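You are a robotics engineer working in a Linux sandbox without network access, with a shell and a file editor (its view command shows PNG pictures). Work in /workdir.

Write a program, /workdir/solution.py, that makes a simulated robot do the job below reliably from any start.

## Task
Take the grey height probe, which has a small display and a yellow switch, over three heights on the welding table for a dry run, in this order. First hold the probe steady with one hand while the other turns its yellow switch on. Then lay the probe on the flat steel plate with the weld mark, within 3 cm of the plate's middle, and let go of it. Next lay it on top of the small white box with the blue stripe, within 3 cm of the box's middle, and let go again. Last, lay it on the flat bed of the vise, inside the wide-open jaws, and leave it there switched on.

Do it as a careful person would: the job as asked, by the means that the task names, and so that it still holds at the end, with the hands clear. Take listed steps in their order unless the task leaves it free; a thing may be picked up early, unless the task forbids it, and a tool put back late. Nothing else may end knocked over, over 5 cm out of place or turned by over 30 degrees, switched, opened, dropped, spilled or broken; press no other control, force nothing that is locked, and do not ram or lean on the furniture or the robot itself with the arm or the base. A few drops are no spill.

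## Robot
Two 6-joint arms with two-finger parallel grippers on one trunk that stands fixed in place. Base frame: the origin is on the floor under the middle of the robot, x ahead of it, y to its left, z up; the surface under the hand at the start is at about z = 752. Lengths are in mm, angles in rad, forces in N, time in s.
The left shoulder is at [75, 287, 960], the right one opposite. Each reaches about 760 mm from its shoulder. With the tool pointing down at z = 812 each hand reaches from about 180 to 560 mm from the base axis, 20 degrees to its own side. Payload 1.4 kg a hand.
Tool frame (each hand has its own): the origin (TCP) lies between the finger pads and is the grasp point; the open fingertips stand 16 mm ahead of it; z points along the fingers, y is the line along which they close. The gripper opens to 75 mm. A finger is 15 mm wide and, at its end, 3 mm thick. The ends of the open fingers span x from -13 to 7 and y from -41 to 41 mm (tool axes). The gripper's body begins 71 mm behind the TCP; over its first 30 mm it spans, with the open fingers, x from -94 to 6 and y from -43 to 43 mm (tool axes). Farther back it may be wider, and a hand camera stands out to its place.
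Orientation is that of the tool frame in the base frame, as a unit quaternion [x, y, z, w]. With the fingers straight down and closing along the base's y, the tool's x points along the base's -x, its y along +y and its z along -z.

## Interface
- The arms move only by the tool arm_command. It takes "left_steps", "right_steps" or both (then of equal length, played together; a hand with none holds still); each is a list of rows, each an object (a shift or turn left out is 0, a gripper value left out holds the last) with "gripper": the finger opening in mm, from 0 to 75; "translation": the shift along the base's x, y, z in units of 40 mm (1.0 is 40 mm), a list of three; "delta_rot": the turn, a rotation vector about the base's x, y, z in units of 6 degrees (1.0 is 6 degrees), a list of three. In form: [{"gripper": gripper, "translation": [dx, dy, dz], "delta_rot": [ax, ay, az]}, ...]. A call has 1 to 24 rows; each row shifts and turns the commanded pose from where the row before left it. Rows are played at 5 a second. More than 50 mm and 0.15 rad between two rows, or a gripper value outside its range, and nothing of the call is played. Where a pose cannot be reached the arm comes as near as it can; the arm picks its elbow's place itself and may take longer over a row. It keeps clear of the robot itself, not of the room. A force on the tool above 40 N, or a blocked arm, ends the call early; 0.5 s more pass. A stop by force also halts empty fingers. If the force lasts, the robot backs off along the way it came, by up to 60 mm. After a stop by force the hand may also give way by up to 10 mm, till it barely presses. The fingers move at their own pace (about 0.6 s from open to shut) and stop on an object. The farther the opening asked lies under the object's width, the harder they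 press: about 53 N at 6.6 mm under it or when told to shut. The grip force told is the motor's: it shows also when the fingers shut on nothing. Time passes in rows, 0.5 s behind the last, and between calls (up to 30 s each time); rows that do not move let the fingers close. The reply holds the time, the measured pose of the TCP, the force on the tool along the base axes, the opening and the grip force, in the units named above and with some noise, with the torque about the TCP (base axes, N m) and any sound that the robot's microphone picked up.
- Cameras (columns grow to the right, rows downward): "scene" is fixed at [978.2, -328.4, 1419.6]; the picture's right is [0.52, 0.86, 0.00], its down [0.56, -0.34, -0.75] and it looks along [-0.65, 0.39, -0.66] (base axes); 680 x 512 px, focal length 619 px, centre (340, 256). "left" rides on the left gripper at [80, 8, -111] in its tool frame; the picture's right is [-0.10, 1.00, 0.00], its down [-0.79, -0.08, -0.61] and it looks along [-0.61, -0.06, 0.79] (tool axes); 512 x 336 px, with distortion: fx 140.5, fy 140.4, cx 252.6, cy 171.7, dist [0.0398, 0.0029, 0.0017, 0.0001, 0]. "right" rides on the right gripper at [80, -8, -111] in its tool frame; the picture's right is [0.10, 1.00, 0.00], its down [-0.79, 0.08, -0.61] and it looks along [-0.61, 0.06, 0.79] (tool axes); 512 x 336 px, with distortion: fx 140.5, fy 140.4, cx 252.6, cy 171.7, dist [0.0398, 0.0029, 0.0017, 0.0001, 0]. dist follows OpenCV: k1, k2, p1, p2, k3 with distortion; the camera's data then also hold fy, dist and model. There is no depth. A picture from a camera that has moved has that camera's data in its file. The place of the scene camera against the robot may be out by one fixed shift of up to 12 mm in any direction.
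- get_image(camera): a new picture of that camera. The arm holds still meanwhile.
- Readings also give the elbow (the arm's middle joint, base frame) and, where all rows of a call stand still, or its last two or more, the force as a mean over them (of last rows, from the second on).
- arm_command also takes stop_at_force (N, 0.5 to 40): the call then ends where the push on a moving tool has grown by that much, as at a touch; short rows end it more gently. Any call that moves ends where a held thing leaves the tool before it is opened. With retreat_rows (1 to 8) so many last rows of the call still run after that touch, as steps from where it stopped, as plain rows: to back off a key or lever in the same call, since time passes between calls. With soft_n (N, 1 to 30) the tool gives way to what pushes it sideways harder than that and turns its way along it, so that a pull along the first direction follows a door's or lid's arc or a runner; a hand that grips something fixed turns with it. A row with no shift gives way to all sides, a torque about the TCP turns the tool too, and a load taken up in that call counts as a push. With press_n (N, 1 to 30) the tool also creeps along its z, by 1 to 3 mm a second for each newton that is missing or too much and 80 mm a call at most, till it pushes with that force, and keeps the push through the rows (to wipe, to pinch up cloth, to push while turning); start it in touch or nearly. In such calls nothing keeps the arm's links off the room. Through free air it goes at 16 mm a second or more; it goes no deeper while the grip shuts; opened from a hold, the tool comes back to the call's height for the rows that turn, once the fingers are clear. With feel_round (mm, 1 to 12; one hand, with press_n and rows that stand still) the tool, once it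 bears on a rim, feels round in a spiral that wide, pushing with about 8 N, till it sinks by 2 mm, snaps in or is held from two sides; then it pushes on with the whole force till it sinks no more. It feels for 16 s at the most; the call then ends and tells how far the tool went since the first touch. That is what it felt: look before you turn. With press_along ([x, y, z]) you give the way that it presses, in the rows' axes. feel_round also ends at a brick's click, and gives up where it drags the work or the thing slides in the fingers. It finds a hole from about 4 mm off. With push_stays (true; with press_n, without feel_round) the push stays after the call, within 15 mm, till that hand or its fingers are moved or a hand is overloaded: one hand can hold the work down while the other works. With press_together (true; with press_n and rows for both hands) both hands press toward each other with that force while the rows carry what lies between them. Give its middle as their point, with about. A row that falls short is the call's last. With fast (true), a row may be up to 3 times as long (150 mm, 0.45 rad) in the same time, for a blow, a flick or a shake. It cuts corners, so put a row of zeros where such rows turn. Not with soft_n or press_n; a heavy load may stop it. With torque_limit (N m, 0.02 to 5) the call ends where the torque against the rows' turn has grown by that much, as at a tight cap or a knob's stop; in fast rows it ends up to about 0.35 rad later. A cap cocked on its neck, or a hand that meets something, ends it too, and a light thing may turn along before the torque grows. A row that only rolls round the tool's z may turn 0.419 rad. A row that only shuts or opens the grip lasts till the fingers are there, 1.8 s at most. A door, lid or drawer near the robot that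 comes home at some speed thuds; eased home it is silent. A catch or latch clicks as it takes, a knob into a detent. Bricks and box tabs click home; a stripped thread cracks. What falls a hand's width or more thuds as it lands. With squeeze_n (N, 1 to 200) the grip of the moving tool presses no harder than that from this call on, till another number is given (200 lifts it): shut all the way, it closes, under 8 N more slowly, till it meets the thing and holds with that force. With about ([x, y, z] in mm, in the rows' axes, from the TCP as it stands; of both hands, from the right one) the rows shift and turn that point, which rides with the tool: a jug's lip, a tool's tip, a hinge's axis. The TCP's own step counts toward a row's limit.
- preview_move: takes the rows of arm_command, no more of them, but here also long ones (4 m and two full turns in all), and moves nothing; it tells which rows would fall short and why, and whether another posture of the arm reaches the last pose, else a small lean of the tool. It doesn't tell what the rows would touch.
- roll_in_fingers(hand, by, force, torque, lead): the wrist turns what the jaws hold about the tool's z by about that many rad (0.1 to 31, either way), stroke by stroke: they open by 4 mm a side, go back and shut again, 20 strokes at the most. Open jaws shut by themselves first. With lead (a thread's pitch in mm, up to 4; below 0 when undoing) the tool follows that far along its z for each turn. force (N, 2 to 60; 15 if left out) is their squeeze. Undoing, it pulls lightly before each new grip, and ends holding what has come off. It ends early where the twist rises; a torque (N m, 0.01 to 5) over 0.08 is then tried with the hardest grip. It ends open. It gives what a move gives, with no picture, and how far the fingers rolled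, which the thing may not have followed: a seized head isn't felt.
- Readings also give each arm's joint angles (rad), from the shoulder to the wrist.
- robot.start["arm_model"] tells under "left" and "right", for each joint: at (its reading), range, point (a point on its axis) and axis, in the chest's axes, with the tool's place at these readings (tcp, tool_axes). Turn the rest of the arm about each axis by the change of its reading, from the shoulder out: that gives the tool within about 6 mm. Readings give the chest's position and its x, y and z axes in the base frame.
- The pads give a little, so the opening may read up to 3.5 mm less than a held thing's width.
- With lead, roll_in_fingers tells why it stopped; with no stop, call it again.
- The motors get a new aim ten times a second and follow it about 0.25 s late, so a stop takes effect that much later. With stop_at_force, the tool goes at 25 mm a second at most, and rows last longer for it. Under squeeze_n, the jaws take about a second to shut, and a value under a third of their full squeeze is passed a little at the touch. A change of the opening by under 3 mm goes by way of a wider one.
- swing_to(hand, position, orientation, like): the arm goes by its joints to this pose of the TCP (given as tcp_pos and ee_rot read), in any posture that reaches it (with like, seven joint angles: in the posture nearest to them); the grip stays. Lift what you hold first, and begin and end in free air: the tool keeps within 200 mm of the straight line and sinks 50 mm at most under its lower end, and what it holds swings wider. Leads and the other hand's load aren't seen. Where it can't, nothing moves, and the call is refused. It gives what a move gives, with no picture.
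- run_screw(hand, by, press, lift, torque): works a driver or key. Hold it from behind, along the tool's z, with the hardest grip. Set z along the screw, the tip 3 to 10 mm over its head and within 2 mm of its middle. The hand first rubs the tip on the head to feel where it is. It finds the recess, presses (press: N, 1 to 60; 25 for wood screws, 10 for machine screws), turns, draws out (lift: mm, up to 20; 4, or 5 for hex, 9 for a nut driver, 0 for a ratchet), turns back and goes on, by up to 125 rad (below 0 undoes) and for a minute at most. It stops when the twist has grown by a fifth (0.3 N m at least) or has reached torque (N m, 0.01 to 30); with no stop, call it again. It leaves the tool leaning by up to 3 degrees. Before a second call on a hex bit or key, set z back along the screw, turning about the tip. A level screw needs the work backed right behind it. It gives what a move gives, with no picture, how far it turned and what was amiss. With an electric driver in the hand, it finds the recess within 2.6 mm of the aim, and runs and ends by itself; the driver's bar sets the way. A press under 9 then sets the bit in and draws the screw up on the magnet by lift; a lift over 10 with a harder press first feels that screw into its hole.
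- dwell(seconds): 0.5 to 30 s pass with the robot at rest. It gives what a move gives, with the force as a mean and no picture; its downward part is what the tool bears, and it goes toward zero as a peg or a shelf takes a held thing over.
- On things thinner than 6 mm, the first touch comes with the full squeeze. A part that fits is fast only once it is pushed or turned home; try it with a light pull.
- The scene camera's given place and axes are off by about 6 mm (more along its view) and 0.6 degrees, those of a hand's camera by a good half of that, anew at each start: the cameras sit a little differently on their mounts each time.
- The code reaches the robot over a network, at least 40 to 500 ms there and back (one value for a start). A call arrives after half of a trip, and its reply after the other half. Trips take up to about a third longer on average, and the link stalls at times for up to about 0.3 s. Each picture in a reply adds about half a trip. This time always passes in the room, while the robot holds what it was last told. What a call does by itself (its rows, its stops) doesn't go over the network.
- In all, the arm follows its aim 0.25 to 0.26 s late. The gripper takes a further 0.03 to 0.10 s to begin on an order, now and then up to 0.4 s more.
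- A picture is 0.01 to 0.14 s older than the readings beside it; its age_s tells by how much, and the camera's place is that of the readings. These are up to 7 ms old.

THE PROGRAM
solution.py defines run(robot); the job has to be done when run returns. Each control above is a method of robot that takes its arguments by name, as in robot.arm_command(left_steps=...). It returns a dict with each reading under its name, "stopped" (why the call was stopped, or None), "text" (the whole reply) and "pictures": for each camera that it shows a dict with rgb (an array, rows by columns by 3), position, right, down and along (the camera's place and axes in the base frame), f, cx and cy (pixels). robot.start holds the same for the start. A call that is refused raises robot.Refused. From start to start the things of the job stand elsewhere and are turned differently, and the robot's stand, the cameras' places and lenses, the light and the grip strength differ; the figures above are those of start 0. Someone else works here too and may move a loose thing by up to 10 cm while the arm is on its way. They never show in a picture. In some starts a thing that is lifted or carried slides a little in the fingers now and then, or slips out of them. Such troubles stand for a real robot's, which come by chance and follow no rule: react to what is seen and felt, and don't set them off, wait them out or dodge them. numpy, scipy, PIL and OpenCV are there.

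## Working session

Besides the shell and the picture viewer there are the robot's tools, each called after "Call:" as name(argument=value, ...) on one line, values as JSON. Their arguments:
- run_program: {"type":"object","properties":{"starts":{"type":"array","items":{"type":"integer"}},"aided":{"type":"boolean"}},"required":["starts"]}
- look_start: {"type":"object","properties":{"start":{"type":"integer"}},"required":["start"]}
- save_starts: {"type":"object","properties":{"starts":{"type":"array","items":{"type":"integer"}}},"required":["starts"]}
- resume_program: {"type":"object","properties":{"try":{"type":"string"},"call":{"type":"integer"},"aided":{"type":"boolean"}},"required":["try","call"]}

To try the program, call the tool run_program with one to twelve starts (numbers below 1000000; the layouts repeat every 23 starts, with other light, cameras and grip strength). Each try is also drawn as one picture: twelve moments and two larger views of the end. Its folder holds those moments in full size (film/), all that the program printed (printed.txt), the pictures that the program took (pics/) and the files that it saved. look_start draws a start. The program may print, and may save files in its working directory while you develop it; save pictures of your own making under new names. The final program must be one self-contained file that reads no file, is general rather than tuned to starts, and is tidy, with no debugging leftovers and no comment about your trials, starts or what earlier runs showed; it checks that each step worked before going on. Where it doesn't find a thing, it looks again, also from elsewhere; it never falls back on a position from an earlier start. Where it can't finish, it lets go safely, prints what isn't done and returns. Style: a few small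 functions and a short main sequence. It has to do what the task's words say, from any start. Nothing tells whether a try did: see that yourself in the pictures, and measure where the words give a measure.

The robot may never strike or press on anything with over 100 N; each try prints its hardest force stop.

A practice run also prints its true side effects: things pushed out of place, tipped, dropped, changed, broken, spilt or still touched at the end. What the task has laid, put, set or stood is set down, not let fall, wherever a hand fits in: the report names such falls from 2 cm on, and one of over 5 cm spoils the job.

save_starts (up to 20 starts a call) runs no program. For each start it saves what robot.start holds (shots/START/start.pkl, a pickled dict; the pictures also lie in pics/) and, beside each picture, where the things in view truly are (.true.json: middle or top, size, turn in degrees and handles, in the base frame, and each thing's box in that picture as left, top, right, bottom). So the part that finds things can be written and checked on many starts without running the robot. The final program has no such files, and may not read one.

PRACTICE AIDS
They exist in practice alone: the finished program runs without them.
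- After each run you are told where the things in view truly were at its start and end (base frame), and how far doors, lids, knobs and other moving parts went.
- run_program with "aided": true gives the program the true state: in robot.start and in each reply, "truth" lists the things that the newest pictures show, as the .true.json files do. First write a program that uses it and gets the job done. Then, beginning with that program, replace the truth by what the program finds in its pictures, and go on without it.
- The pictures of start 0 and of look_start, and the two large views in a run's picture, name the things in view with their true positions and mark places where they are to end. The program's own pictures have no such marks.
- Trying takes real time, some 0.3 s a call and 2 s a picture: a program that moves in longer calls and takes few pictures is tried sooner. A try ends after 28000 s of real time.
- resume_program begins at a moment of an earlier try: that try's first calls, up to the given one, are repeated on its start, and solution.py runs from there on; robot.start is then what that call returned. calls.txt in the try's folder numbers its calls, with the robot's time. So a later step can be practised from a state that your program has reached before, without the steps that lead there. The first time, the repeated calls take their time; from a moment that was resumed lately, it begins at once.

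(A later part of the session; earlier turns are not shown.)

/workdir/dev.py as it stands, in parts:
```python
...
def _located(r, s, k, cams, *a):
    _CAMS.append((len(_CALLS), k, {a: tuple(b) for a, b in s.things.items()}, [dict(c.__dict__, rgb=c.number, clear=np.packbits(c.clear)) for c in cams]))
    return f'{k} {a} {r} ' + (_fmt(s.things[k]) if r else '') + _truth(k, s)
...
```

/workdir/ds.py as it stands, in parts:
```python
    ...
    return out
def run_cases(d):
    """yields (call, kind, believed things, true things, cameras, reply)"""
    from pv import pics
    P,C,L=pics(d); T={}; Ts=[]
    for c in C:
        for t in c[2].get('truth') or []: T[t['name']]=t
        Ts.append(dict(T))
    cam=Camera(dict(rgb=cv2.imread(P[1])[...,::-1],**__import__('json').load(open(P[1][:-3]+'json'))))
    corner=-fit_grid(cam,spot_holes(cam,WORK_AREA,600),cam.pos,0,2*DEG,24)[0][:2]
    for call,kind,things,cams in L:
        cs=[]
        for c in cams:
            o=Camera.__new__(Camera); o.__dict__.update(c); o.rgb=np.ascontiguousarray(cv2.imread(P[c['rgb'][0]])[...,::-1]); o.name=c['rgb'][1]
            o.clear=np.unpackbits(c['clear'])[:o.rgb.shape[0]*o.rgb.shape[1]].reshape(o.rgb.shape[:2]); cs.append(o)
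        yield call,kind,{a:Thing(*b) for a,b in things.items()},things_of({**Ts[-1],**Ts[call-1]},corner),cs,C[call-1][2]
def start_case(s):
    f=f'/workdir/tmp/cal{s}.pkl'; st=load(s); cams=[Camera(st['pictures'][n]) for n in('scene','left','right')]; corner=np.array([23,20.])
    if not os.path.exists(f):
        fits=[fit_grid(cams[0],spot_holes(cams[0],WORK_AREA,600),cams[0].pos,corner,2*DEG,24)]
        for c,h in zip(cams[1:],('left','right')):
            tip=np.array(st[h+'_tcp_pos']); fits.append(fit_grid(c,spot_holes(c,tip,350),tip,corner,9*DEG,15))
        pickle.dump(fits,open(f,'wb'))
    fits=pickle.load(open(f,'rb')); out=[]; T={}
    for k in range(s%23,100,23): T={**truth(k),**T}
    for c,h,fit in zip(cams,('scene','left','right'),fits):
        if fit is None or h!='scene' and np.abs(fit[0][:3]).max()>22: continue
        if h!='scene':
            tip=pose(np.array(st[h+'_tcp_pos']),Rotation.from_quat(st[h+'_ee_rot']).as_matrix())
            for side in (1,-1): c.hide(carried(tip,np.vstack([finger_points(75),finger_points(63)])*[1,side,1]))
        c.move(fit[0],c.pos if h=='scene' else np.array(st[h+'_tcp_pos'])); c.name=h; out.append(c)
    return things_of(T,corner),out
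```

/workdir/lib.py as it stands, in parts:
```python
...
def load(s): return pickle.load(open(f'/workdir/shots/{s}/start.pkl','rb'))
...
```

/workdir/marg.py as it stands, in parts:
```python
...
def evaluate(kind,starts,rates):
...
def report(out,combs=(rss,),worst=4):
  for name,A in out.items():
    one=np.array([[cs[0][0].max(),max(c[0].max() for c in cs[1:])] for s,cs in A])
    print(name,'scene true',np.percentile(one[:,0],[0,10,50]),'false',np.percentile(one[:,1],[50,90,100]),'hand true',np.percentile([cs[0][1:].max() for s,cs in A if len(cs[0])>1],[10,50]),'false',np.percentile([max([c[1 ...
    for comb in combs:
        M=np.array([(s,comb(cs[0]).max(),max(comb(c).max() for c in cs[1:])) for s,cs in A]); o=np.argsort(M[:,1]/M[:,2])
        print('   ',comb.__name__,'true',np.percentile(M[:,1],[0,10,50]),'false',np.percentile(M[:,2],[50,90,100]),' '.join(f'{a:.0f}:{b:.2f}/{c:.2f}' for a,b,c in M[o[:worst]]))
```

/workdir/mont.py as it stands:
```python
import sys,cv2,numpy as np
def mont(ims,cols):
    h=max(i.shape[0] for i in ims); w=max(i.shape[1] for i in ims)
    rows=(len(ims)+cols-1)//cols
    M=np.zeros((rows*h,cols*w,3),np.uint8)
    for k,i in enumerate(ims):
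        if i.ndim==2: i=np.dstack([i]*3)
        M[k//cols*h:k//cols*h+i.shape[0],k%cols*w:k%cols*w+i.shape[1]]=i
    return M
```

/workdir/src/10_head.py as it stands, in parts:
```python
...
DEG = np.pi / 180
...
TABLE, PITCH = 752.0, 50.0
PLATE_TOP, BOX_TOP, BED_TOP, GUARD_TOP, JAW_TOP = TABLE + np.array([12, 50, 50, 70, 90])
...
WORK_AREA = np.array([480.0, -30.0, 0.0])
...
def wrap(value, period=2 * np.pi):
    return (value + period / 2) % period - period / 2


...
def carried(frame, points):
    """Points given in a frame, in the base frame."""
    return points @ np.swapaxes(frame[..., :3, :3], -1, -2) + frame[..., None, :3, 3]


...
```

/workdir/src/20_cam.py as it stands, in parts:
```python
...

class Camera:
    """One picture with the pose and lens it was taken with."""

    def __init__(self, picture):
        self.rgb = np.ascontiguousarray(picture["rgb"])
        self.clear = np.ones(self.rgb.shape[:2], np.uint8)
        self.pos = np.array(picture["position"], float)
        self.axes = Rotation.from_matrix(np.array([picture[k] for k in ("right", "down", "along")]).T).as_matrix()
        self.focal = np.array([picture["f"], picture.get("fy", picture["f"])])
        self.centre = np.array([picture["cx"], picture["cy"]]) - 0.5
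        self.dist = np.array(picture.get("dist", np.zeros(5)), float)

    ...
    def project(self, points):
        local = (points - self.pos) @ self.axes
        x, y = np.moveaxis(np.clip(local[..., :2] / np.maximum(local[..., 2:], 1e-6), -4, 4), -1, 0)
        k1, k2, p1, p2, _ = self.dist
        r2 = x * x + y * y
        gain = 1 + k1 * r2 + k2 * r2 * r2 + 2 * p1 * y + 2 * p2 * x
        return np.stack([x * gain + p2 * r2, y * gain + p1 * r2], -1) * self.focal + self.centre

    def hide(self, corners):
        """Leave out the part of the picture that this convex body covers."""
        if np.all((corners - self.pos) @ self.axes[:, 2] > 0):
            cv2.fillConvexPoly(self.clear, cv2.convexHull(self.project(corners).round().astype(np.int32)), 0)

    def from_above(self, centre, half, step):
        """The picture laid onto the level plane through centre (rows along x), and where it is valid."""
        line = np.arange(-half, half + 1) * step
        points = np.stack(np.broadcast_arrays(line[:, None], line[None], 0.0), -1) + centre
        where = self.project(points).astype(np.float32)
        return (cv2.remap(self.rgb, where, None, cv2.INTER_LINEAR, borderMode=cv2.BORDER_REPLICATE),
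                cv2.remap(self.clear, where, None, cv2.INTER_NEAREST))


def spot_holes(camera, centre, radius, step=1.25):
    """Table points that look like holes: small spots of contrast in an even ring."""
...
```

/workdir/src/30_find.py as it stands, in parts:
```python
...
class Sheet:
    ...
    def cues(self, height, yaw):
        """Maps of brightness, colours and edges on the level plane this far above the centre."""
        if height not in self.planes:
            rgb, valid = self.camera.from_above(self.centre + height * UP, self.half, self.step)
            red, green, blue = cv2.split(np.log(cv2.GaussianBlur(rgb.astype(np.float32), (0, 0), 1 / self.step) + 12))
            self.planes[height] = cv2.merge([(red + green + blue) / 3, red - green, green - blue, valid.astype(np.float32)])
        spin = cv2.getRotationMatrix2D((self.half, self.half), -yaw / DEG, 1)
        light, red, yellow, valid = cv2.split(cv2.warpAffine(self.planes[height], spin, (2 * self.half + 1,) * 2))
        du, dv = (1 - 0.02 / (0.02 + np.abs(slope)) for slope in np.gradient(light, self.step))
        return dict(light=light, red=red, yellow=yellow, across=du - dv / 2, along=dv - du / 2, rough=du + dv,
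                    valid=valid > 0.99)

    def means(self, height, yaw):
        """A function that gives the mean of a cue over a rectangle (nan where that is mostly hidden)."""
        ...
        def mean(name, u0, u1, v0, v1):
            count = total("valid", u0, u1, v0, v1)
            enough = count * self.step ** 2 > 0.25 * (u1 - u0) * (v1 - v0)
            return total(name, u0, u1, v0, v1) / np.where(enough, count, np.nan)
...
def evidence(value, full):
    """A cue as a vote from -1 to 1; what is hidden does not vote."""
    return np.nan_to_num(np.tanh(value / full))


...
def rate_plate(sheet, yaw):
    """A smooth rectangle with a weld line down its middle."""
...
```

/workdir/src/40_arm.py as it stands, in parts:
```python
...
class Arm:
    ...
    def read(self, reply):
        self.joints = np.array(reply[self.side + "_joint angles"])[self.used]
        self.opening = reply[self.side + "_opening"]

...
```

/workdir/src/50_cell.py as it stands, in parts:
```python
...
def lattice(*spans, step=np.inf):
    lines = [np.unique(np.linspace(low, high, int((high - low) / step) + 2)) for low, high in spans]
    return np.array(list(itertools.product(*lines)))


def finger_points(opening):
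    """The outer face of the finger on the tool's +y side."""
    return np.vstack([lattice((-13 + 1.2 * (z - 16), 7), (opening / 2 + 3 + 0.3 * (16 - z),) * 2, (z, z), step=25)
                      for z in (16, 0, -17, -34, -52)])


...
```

```bash
cd /workdir; python3 - <<'E'
def sub(f,a,b,n=1):
    s=open(f).read(); assert a in s,(f,a); open(f,'w').write(s.replace(a,b))
sub('src/20_cam.py','''        self.clear = np.ones(self.rgb.shape[:2], np.uint8)
''','''        self.marks = np.full(self.rgb.shape[:2], SEEN, np.uint8)
''')
sub('src/20_cam.py','''class Camera:''','''HIDDEN, SEEN, HOLE = range(3)


class Camera:''')
sub('src/20_cam.py','''    def hide(self, corners):
        """Leave out the part of the picture that this convex body covers."""
        if np.all((corners - self.pos) @ self.axes[:, 2] > 0):
            cv2.fillConvexPoly(self.clear, cv2.convexHull(self.project(corners).round().astype(np.int32)), 0)
''','''    def mark(self, corners, label):
        """Label the part of the picture that this convex body covers."""
        if np.all((corners - self.pos) @ self.axes[:, 2] > 0):
            cv2.fillConvexPoly(self.marks, cv2.convexHull(self.project(corners).round().astype(np.int32)), label)
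''')
sub('src/20_cam.py','and where it is valid.','and its marks.')
sub('src/20_cam.py','cv2.remap(self.clear,','cv2.remap(self.marks,')
sub('src/30_find.py','''                    valid=valid > 0.99)''','''                    valid=marks > SEEN - 0.01, hole=np.maximum(marks - SEEN, 0))''')
sub('src/30_find.py','light, red, yellow, valid = cv2.split','light, red, yellow, marks = cv2.split')
sub('src/30_find.py','rgb, valid = self.camera','rgb, marks = self.camera')
sub('src/30_find.py','valid.astype(np.float32)])','marks.astype(np.float32)])')
sub('ds.py','c.hide(carried(tip,np.vstack([finger_points(75),finger_points(63)])*[1,side,1]))','c.mark(carried(tip,np.vstack([finger_points(75),finger_points(63)])*[1,side,1]),HIDDEN)')
sub('ds.py',"c.name=h; out.append(c)","c.name=h; out.append(c); mark_holes(c,corner)")
sub('ds.py',"def run_cases","""def mark_holes(c,corner):
    spots=spot_holes(c,*((WORK_AREA,600) if c.name=='scene' else (c.pos+[100,0,0],400)))
    for h in spots[np.hypot(*wrap(spots[:,:2]-corner,PITCH).T)<3.5]: c.mark(h+lattice((-4,4),(-4,4),(0,0)),HOLE)
def run_cases""")
sub('ds.py',"""o.clear=np.unpackbits(c['clear'])[:o.rgb.shape[0]*o.rgb.shape[1]].reshape(o.rgb.shape[:2]); cs.append(o)""","""o.marks=cv2.imdecode(c['marks'],0) if 'marks' in c else np.unpackbits(c['clear'])[:o.rgb.shape[0]*o.rgb.shape[1]].reshape(o.rgb.shape[:2]); cs.append(o)
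            if 'clear' in c: mark_holes(o,corner)""")
sub('dev.py',"clear=np.packbits(c.clear)","marks=cv2.imencode('.png', c.marks)[1]")
E
cat > /tmp/v.py <<'E'
exec(open('/workdir/marg.py').read())
def mk(mode):
  def f(sheet,yaw):
    bed, screw, top = (sheet.means(height, yaw) for height in (0, 19, JAW_TOP - BED_TOP))
    lines = [top("across", u - 2, u + 2, -40, 40) for u in (74, 48.5, -51.5, -74, -138.5, -160.5)]
    lines += [top("along", u0, u1, v - 2, v + 2) for u0, u1 in ((51, 72), (-72, -53)) for v in (-43.5, 43.5)]
    lines += [bed("along", -45, 45, v - 2, v + 2) for v in (-43.5, 43.5)]
    dark3 = np.fmax(bed("light", -160, 70, 60, 110), bed("light", -160, 70, -110, -60)) - top("light", -160, 70, -35, 35)
    thread2 = screw("rough", -215, -180, -8, 8) - np.fmax(screw("rough", -215, -180, 14, 30), screw("rough", -215, -180, -30, -14))
    rough = np.fmax(bed("rough", -35, 35, -35, 35),top("rough",-125,-82,-25,25))
    inner = screw("rough",-136,-120,-8,8)-(screw("rough",-136,-120,16,34)+screw("rough",-136,-120,-34,-16))/2
    rear = [top("along", -159, -140, v - 2, v + 2) for v in (-43.5, 43.5)]
    slope = [top("along", -115, -78, v - 3, v + 3) for v in (-43.5, 43.5)]
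    holes = evidence(bed("hole",-156,70,-38,38),0.006)
    e=lambda L,k=.3: [evidence(c,k) for c in L]
    base=np.mean(e(lines+[dark3,dark3,thread2,thread2]),0)
    if mode==0: return base-evidence(rough,3)-holes/2
    if mode==1: return base-holes/2
    if mode==2: return np.mean(e(lines+[dark3,dark3,thread2,thread2,inner,inner]),0)-evidence(rough,3)-holes/2
    if mode==3: return np.mean(e(lines+rear+[dark3,dark3,thread2,thread2,inner,inner]),0)-evidence(rough,3)-holes/2
    if mode==4: return np.mean(e(lines+rear+[dark3,dark3,thread2,thread2,inner,inner],.45),0)-evidence(rough,4)-holes/2
    if mode==5: return np.mean(e(lines+rear+[dark3,dark3,thread2,thread2,inner,inner]),0)-evidence(rough,6)-holes/2
  return f
report(evaluate('vise',range(70),{m:mk(m) for m in range(6)}),(rss,p4),4)
def pl(sheet,yaw): return rate_plate(sheet,yaw)-evidence(sheet.means(0,yaw)("hole",-64,64,-44,44),0.008)/2
report(evaluate('plate',range(70),{'plate':pl}),(rss,p4))
E
time OMP_NUM_THREADS=1 python3 - < /tmp/v.py
```

```text
0 scene true [0.25 0.58 0.66] false [0.27 0.45 0.6 ] hand true [0.27 0.37] false [0.41 0.48 0.51]
    rss true [0.39 0.65 0.78] false [0.47 0.61 0.73] 31:0.39/0.47 34:0.61/0.63 13:0.70/0.66 3:0.62/0.54
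    p4 true [0.32 0.6  0.68] false [0.44 0.52 0.62] 31:0.32/0.47 34:0.49/0.51 41:0.44/0.39 3:0.62/0.54
1 scene true [0.47 0.82 0.87] false [0.49 0.71 0.77] hand true [0.44 0.57] false [0.62 0.69 0.75]
    rss true [0.79 0.95 1.08] false [0.78 0.95 1.11] 41:0.79/0.82 34:0.97/0.97 33:1.23/1.11 36:1.07/0.95
    p4 true [0.61 0.84 0.91] false [0.68 0.77 0.85] 41:0.61/0.69 34:0.74/0.77 31:0.63/0.63 36:0.90/0.80
2 scene true [0.14 0.55 0.64] false [0.22 0.43 0.55] hand true [0.19 0.35] false [0.37 0.44 0.53]
    rss true [0.31 0.62 0.73] false [0.43 0.53 0.65] 31:0.31/0.44 41:0.40/0.42 3:0.61/0.53 13:0.69/0.57
    p4 true [0.25 0.56 0.65] false [0.39 0.48 0.56] 31:0.25/0.43 41:0.37/0.39 34:0.44/0.39 3:0.61/0.53
3 scene true [0.14 0.53 0.62] false [0.23 0.4  0.53] hand true [0.2  0.34] false [0.34 0.44 0.48]
    rss true [0.31 0.62 0.71] false [0.4  0.51 0.6 ] 31:0.31/0.37 41:0.39/0.41 3:0.60/0.53 34:0.52/0.43
    p4 true [0.24 0.54 0.64] false [0.37 0.45 0.53] 31:0.24/0.36 41:0.37/0.37 34:0.40/0.36 3:0.60/0.53
4 scene true [0.07 0.45 0.53] false [0.19 0.33 0.42] hand true [0.17 0.28] false [0.28 0.36 0.39]
    rss true [0.22 0.53 0.61] false [0.33 0.42 0.49] 31:0.22/0.30 41:0.31/0.32 34:0.44/0.38 3:0.52/0.42
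    p4 true [0.18 0.47 0.55] false [0.31 0.37 0.42] 31:0.18/0.29 41:0.30/0.28 34:0.35/0.32 3:0.52/0.42
5 scene true [0.25 0.65 0.72] false [0.35 0.51 0.64] hand true [0.29 0.44] false [0.45 0.54 0.6 ]
    rss true [0.48 0.73 0.87] false [0.56 0.68 0.78] 41:0.48/0.57 31:0.51/0.48 3:0.73/0.64 34:0.70/0.60
    p4 true [0.38 0.67 0.75] false [0.49 0.59 0.64] 41:0.38/0.49 31:0.40/0.46 34:0.54/0.49 3:0.73/0.64
plate scene true [0.49 0.81 0.87] false [0.34 0.56 0.64] hand true [0.82 0.86] false [0.64 0.69 0.73]
    rss true [0.86 1.18 1.42] false [0.71 0.79 0.86] 5:0.91/0.69 3:0.86/0.62 60:0.95/0.67 19:1.06/0.73
    p4 true [0.85 0.96 1.08] false [0.65 0.69 0.73] 5:0.85/0.68 19:0.90/0.69 54:0.95/0.73 60:0.90/0.67
real	1m34.592s
user	1m31.449s
sys	0m4.267s
```

```bash
cd /workdir; cat > /tmp/v.py <<'E'
exec(open('/workdir/marg.py').read())
from mont import mont
ims=[]
for s in (31,41,34,3,33,13):
    tr,cams=start_case(s); c=cams[0]; R=pickle.load(open(f'/workdir/tmp/cand{s}.pkl','rb'))['vise']
    im,m=c.from_above(tr['vise'].pos+[0,-70,0],180,1.25); im=im.copy(); im[m==HOLE]=(255,0,0)
    ims.append(im[90:-90,:,::-1]); print(s,[((t[0]-R[0][0])[:2].round(0).tolist(),round(wrap(t[1]-R[0][1])/DEG)) for t in R[1:6]])
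cv2.imwrite('/workdir/tmp/m.png',mont(ims,3))
E
OMP_NUM_THREADS=1 python3 - < /tmp/v.py
```

```text
31 [([0.0, -2.0], -180), ([-88.0, 8.0], 0), ([-11.0, -25.0], 6), ([-81.0, -121.0], -174), ([-25.0, -183.0], 174)]
41 [([-1.0, -2.0], -180), ([-151.0, -272.0], 6), ([-145.0, -250.0], -180), ([-124.0, -240.0], 174), ([266.0, -389.0], 6)]
34 [([1.0, 0.0], -180), ([1.0, -22.0], 0), ([1.0, -24.0], -180), ([-437.0, 152.0], 6), ([-71.0, 492.0], 90)]
3 [([-1.0, -2.0], -180), ([-1.0, 26.0], 0), ([-9.0, -78.0], 6), ([-1.0, -26.0], -180), ([-17.0, -57.0], 6)]
33 [([-2.0, -24.0], 0), ([-2.0, -2.0], -180), ([-42.0, -116.0], 168), ([-150.0, 360.0], -174), ([0.0, -122.0], -180)]
13 [([-4.0, 26.0], 0), ([-2.0, -2.0], -180), ([-3.0, -59.0], 174), ([-2.0, -86.0], -180), ([-202.0, -103.0], 84)]
```

View /workdir/tmp/m.png

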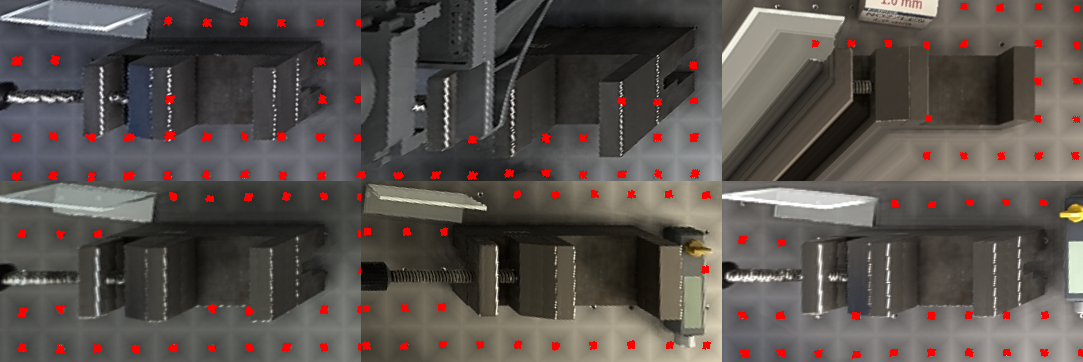

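```bash
cd /workdir; cat > /tmp/v.py <<'E'
exec(open('/workdir/marg.py').read())
def mk(mode):
  def f(sheet,yaw):
    bed, screw, top = (sheet.means(height, yaw) for height in (0, 19, JAW_TOP - BED_TOP))
    lines = [top("across", u - 2, u + 2, -40, 40) for u in (74, 48.5, -51.5, -74, -138.5, -160.5)]
    lines += [top("along", u0, u1, v - 2, v + 2) for u0, u1 in ((51, 72), (-72, -53),(-159,-140)) for v in (-43.5, 43.5)]
    lines += [bed("along", -45, 45, v - 2, v + 2) for v in (-43.5, 43.5)]
    dark = np.fmax(bed("light", -160, 70, 60, 110), bed("light", -160, 70, -110, -60)) - top("light", -160, 70, -35, 35)
    thread = [screw("rough", *span, -8, 8) - np.fmax(screw("rough", *span, 14, 30), screw("rough", *span, -30, -14)) for span in ((-215,-180),(-136,-120))]
    thread2 = [screw("rough", *span, -8, 8) - (screw("rough", *span, 14, 30)+ screw("rough", *span, -30, -14))/2 for span in ((-215,-180),(-136,-120))]
    rough = np.fmax(bed("rough", -35, 35, -35, 35),top("rough",-125,-82,-25,25))
    hole=bed("hole",-156,70,-38,38)
    e=lambda L,k=.3: [evidence(c,k) for c in L]
    if mode==0: return np.mean(e(lines+2*[dark,*thread]),0)-evidence(rough,5)-evidence(hole,.06)
    if mode==1: return np.mean(e(lines+2*[dark,*thread2]),0)-evidence(rough,5)-evidence(hole,.06)
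    if mode==2: return np.mean(e(lines+2*[dark,*thread2]),0)-evidence(rough,3)-evidence(hole,.06)
    if mode==3: return np.mean(e(lines+3*[dark,*thread2]),0)-evidence(rough,4)-evidence(hole,.06)
    if mode==4: return np.mean(e(lines+3*[dark,*thread2]),0)-evidence(rough,4)
    if mode==5: return np.mean(e(lines+3*[dark,*thread2]),0)-evidence(rough,4)-evidence(hole,.04)
  return f
report(evaluate('vise',range(70),{m:mk(m) for m in range(6)}),(rss,p4),5)
E
time OMP_NUM_THREADS=1 python3 - < /tmp/v.py
```

```text
0 scene true [0.46 0.62 0.7 ] false [0.38 0.49 0.63] hand true [0.28 0.4 ] false [0.42 0.49 0.56]
    rss true [0.6  0.73 0.81] false [0.53 0.63 0.74] 3:0.70/0.63 41:0.60/0.53 25:0.77/0.62 6:0.94/0.74 28:0.75/0.58
    p4 true [0.49 0.64 0.72] false [0.45 0.53 0.63] 41:0.49/0.46 3:0.70/0.63 25:0.62/0.52 2:0.75/0.59 43:0.74/0.58
1 scene true [0.48 0.62 0.7 ] false [0.41 0.51 0.64] hand true [0.28 0.42] false [0.45 0.53 0.58]
    rss true [0.62 0.71 0.84] false [0.58 0.67 0.78] 3:0.70/0.64 9:0.78/0.67 66:0.71/0.60 41:0.62/0.53 25:0.73/0.62
    p4 true [0.51 0.63 0.72] false [0.49 0.57 0.64] 25:0.57/0.54 3:0.70/0.64 24:0.60/0.52 41:0.51/0.44 43:0.71/0.61
2 scene true [0.39 0.53 0.62] false [0.33 0.42 0.55] hand true [0.21 0.35] false [0.37 0.44 0.48]
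    rss true [0.53 0.59 0.72] false [0.45 0.53 0.65] 3:0.59/0.55 25:0.58/0.48 66:0.63/0.51 31:0.53/0.44 9:0.63/0.51
    p4 true [0.44 0.54 0.64] false [0.4  0.47 0.55] 25:0.47/0.45 3:0.59/0.55 2:0.60/0.53 43:0.60/0.50 24:0.49/0.41
3 scene true [0.41 0.56 0.66] false [0.38 0.47 0.61] hand true [0.25 0.37] false [0.44 0.51 0.56]
    rss true [0.54 0.64 0.77] false [0.51 0.64 0.73] 9:0.69/0.64 3:0.66/0.61 25:0.61/0.56 24:0.60/0.54 31:0.62/0.54
    p4 true [0.45 0.59 0.68] false [0.46 0.54 0.61] 25:0.49/0.51 24:0.51/0.50 3:0.66/0.61 20:0.51/0.46 41:0.45/0.41
4 scene true [0.41 0.57 0.66] false [0.46 0.58 0.62] hand true [0.25 0.37] false [0.46 0.52 0.56]
    rss true [0.6  0.67 0.78] false [0.63 0.71 0.83] 24:0.60/0.63 41:0.61/0.64 9:0.69/0.71 43:0.82/0.83 11:0.69/0.67
    p4 true [0.49 0.61 0.69] false [0.52 0.58 0.65] 41:0.53/0.58 25:0.49/0.51 24:0.51/0.51 15:0.60/0.59 43:0.66/0.65
5 scene true [0.37 0.56 0.66] false [0.36 0.47 0.61] hand true [0.25 0.37] false [0.44 0.51 0.56]
    rss true [0.51 0.64 0.77] false [0.5  0.64 0.73] 3:0.66/0.61 25:0.61/0.56 41:0.51/0.47 31:0.58/0.51 9:0.69/0.61
    p4 true [0.43 0.59 0.68] false [0.46 0.54 0.61] 25:0.49/0.51 24:0.51/0.49 41:0.43/0.41 3:0.66/0.61 20:0.51/0.46
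real	1m10.879s
user	1m9.001s
sys	0m2.424s
```

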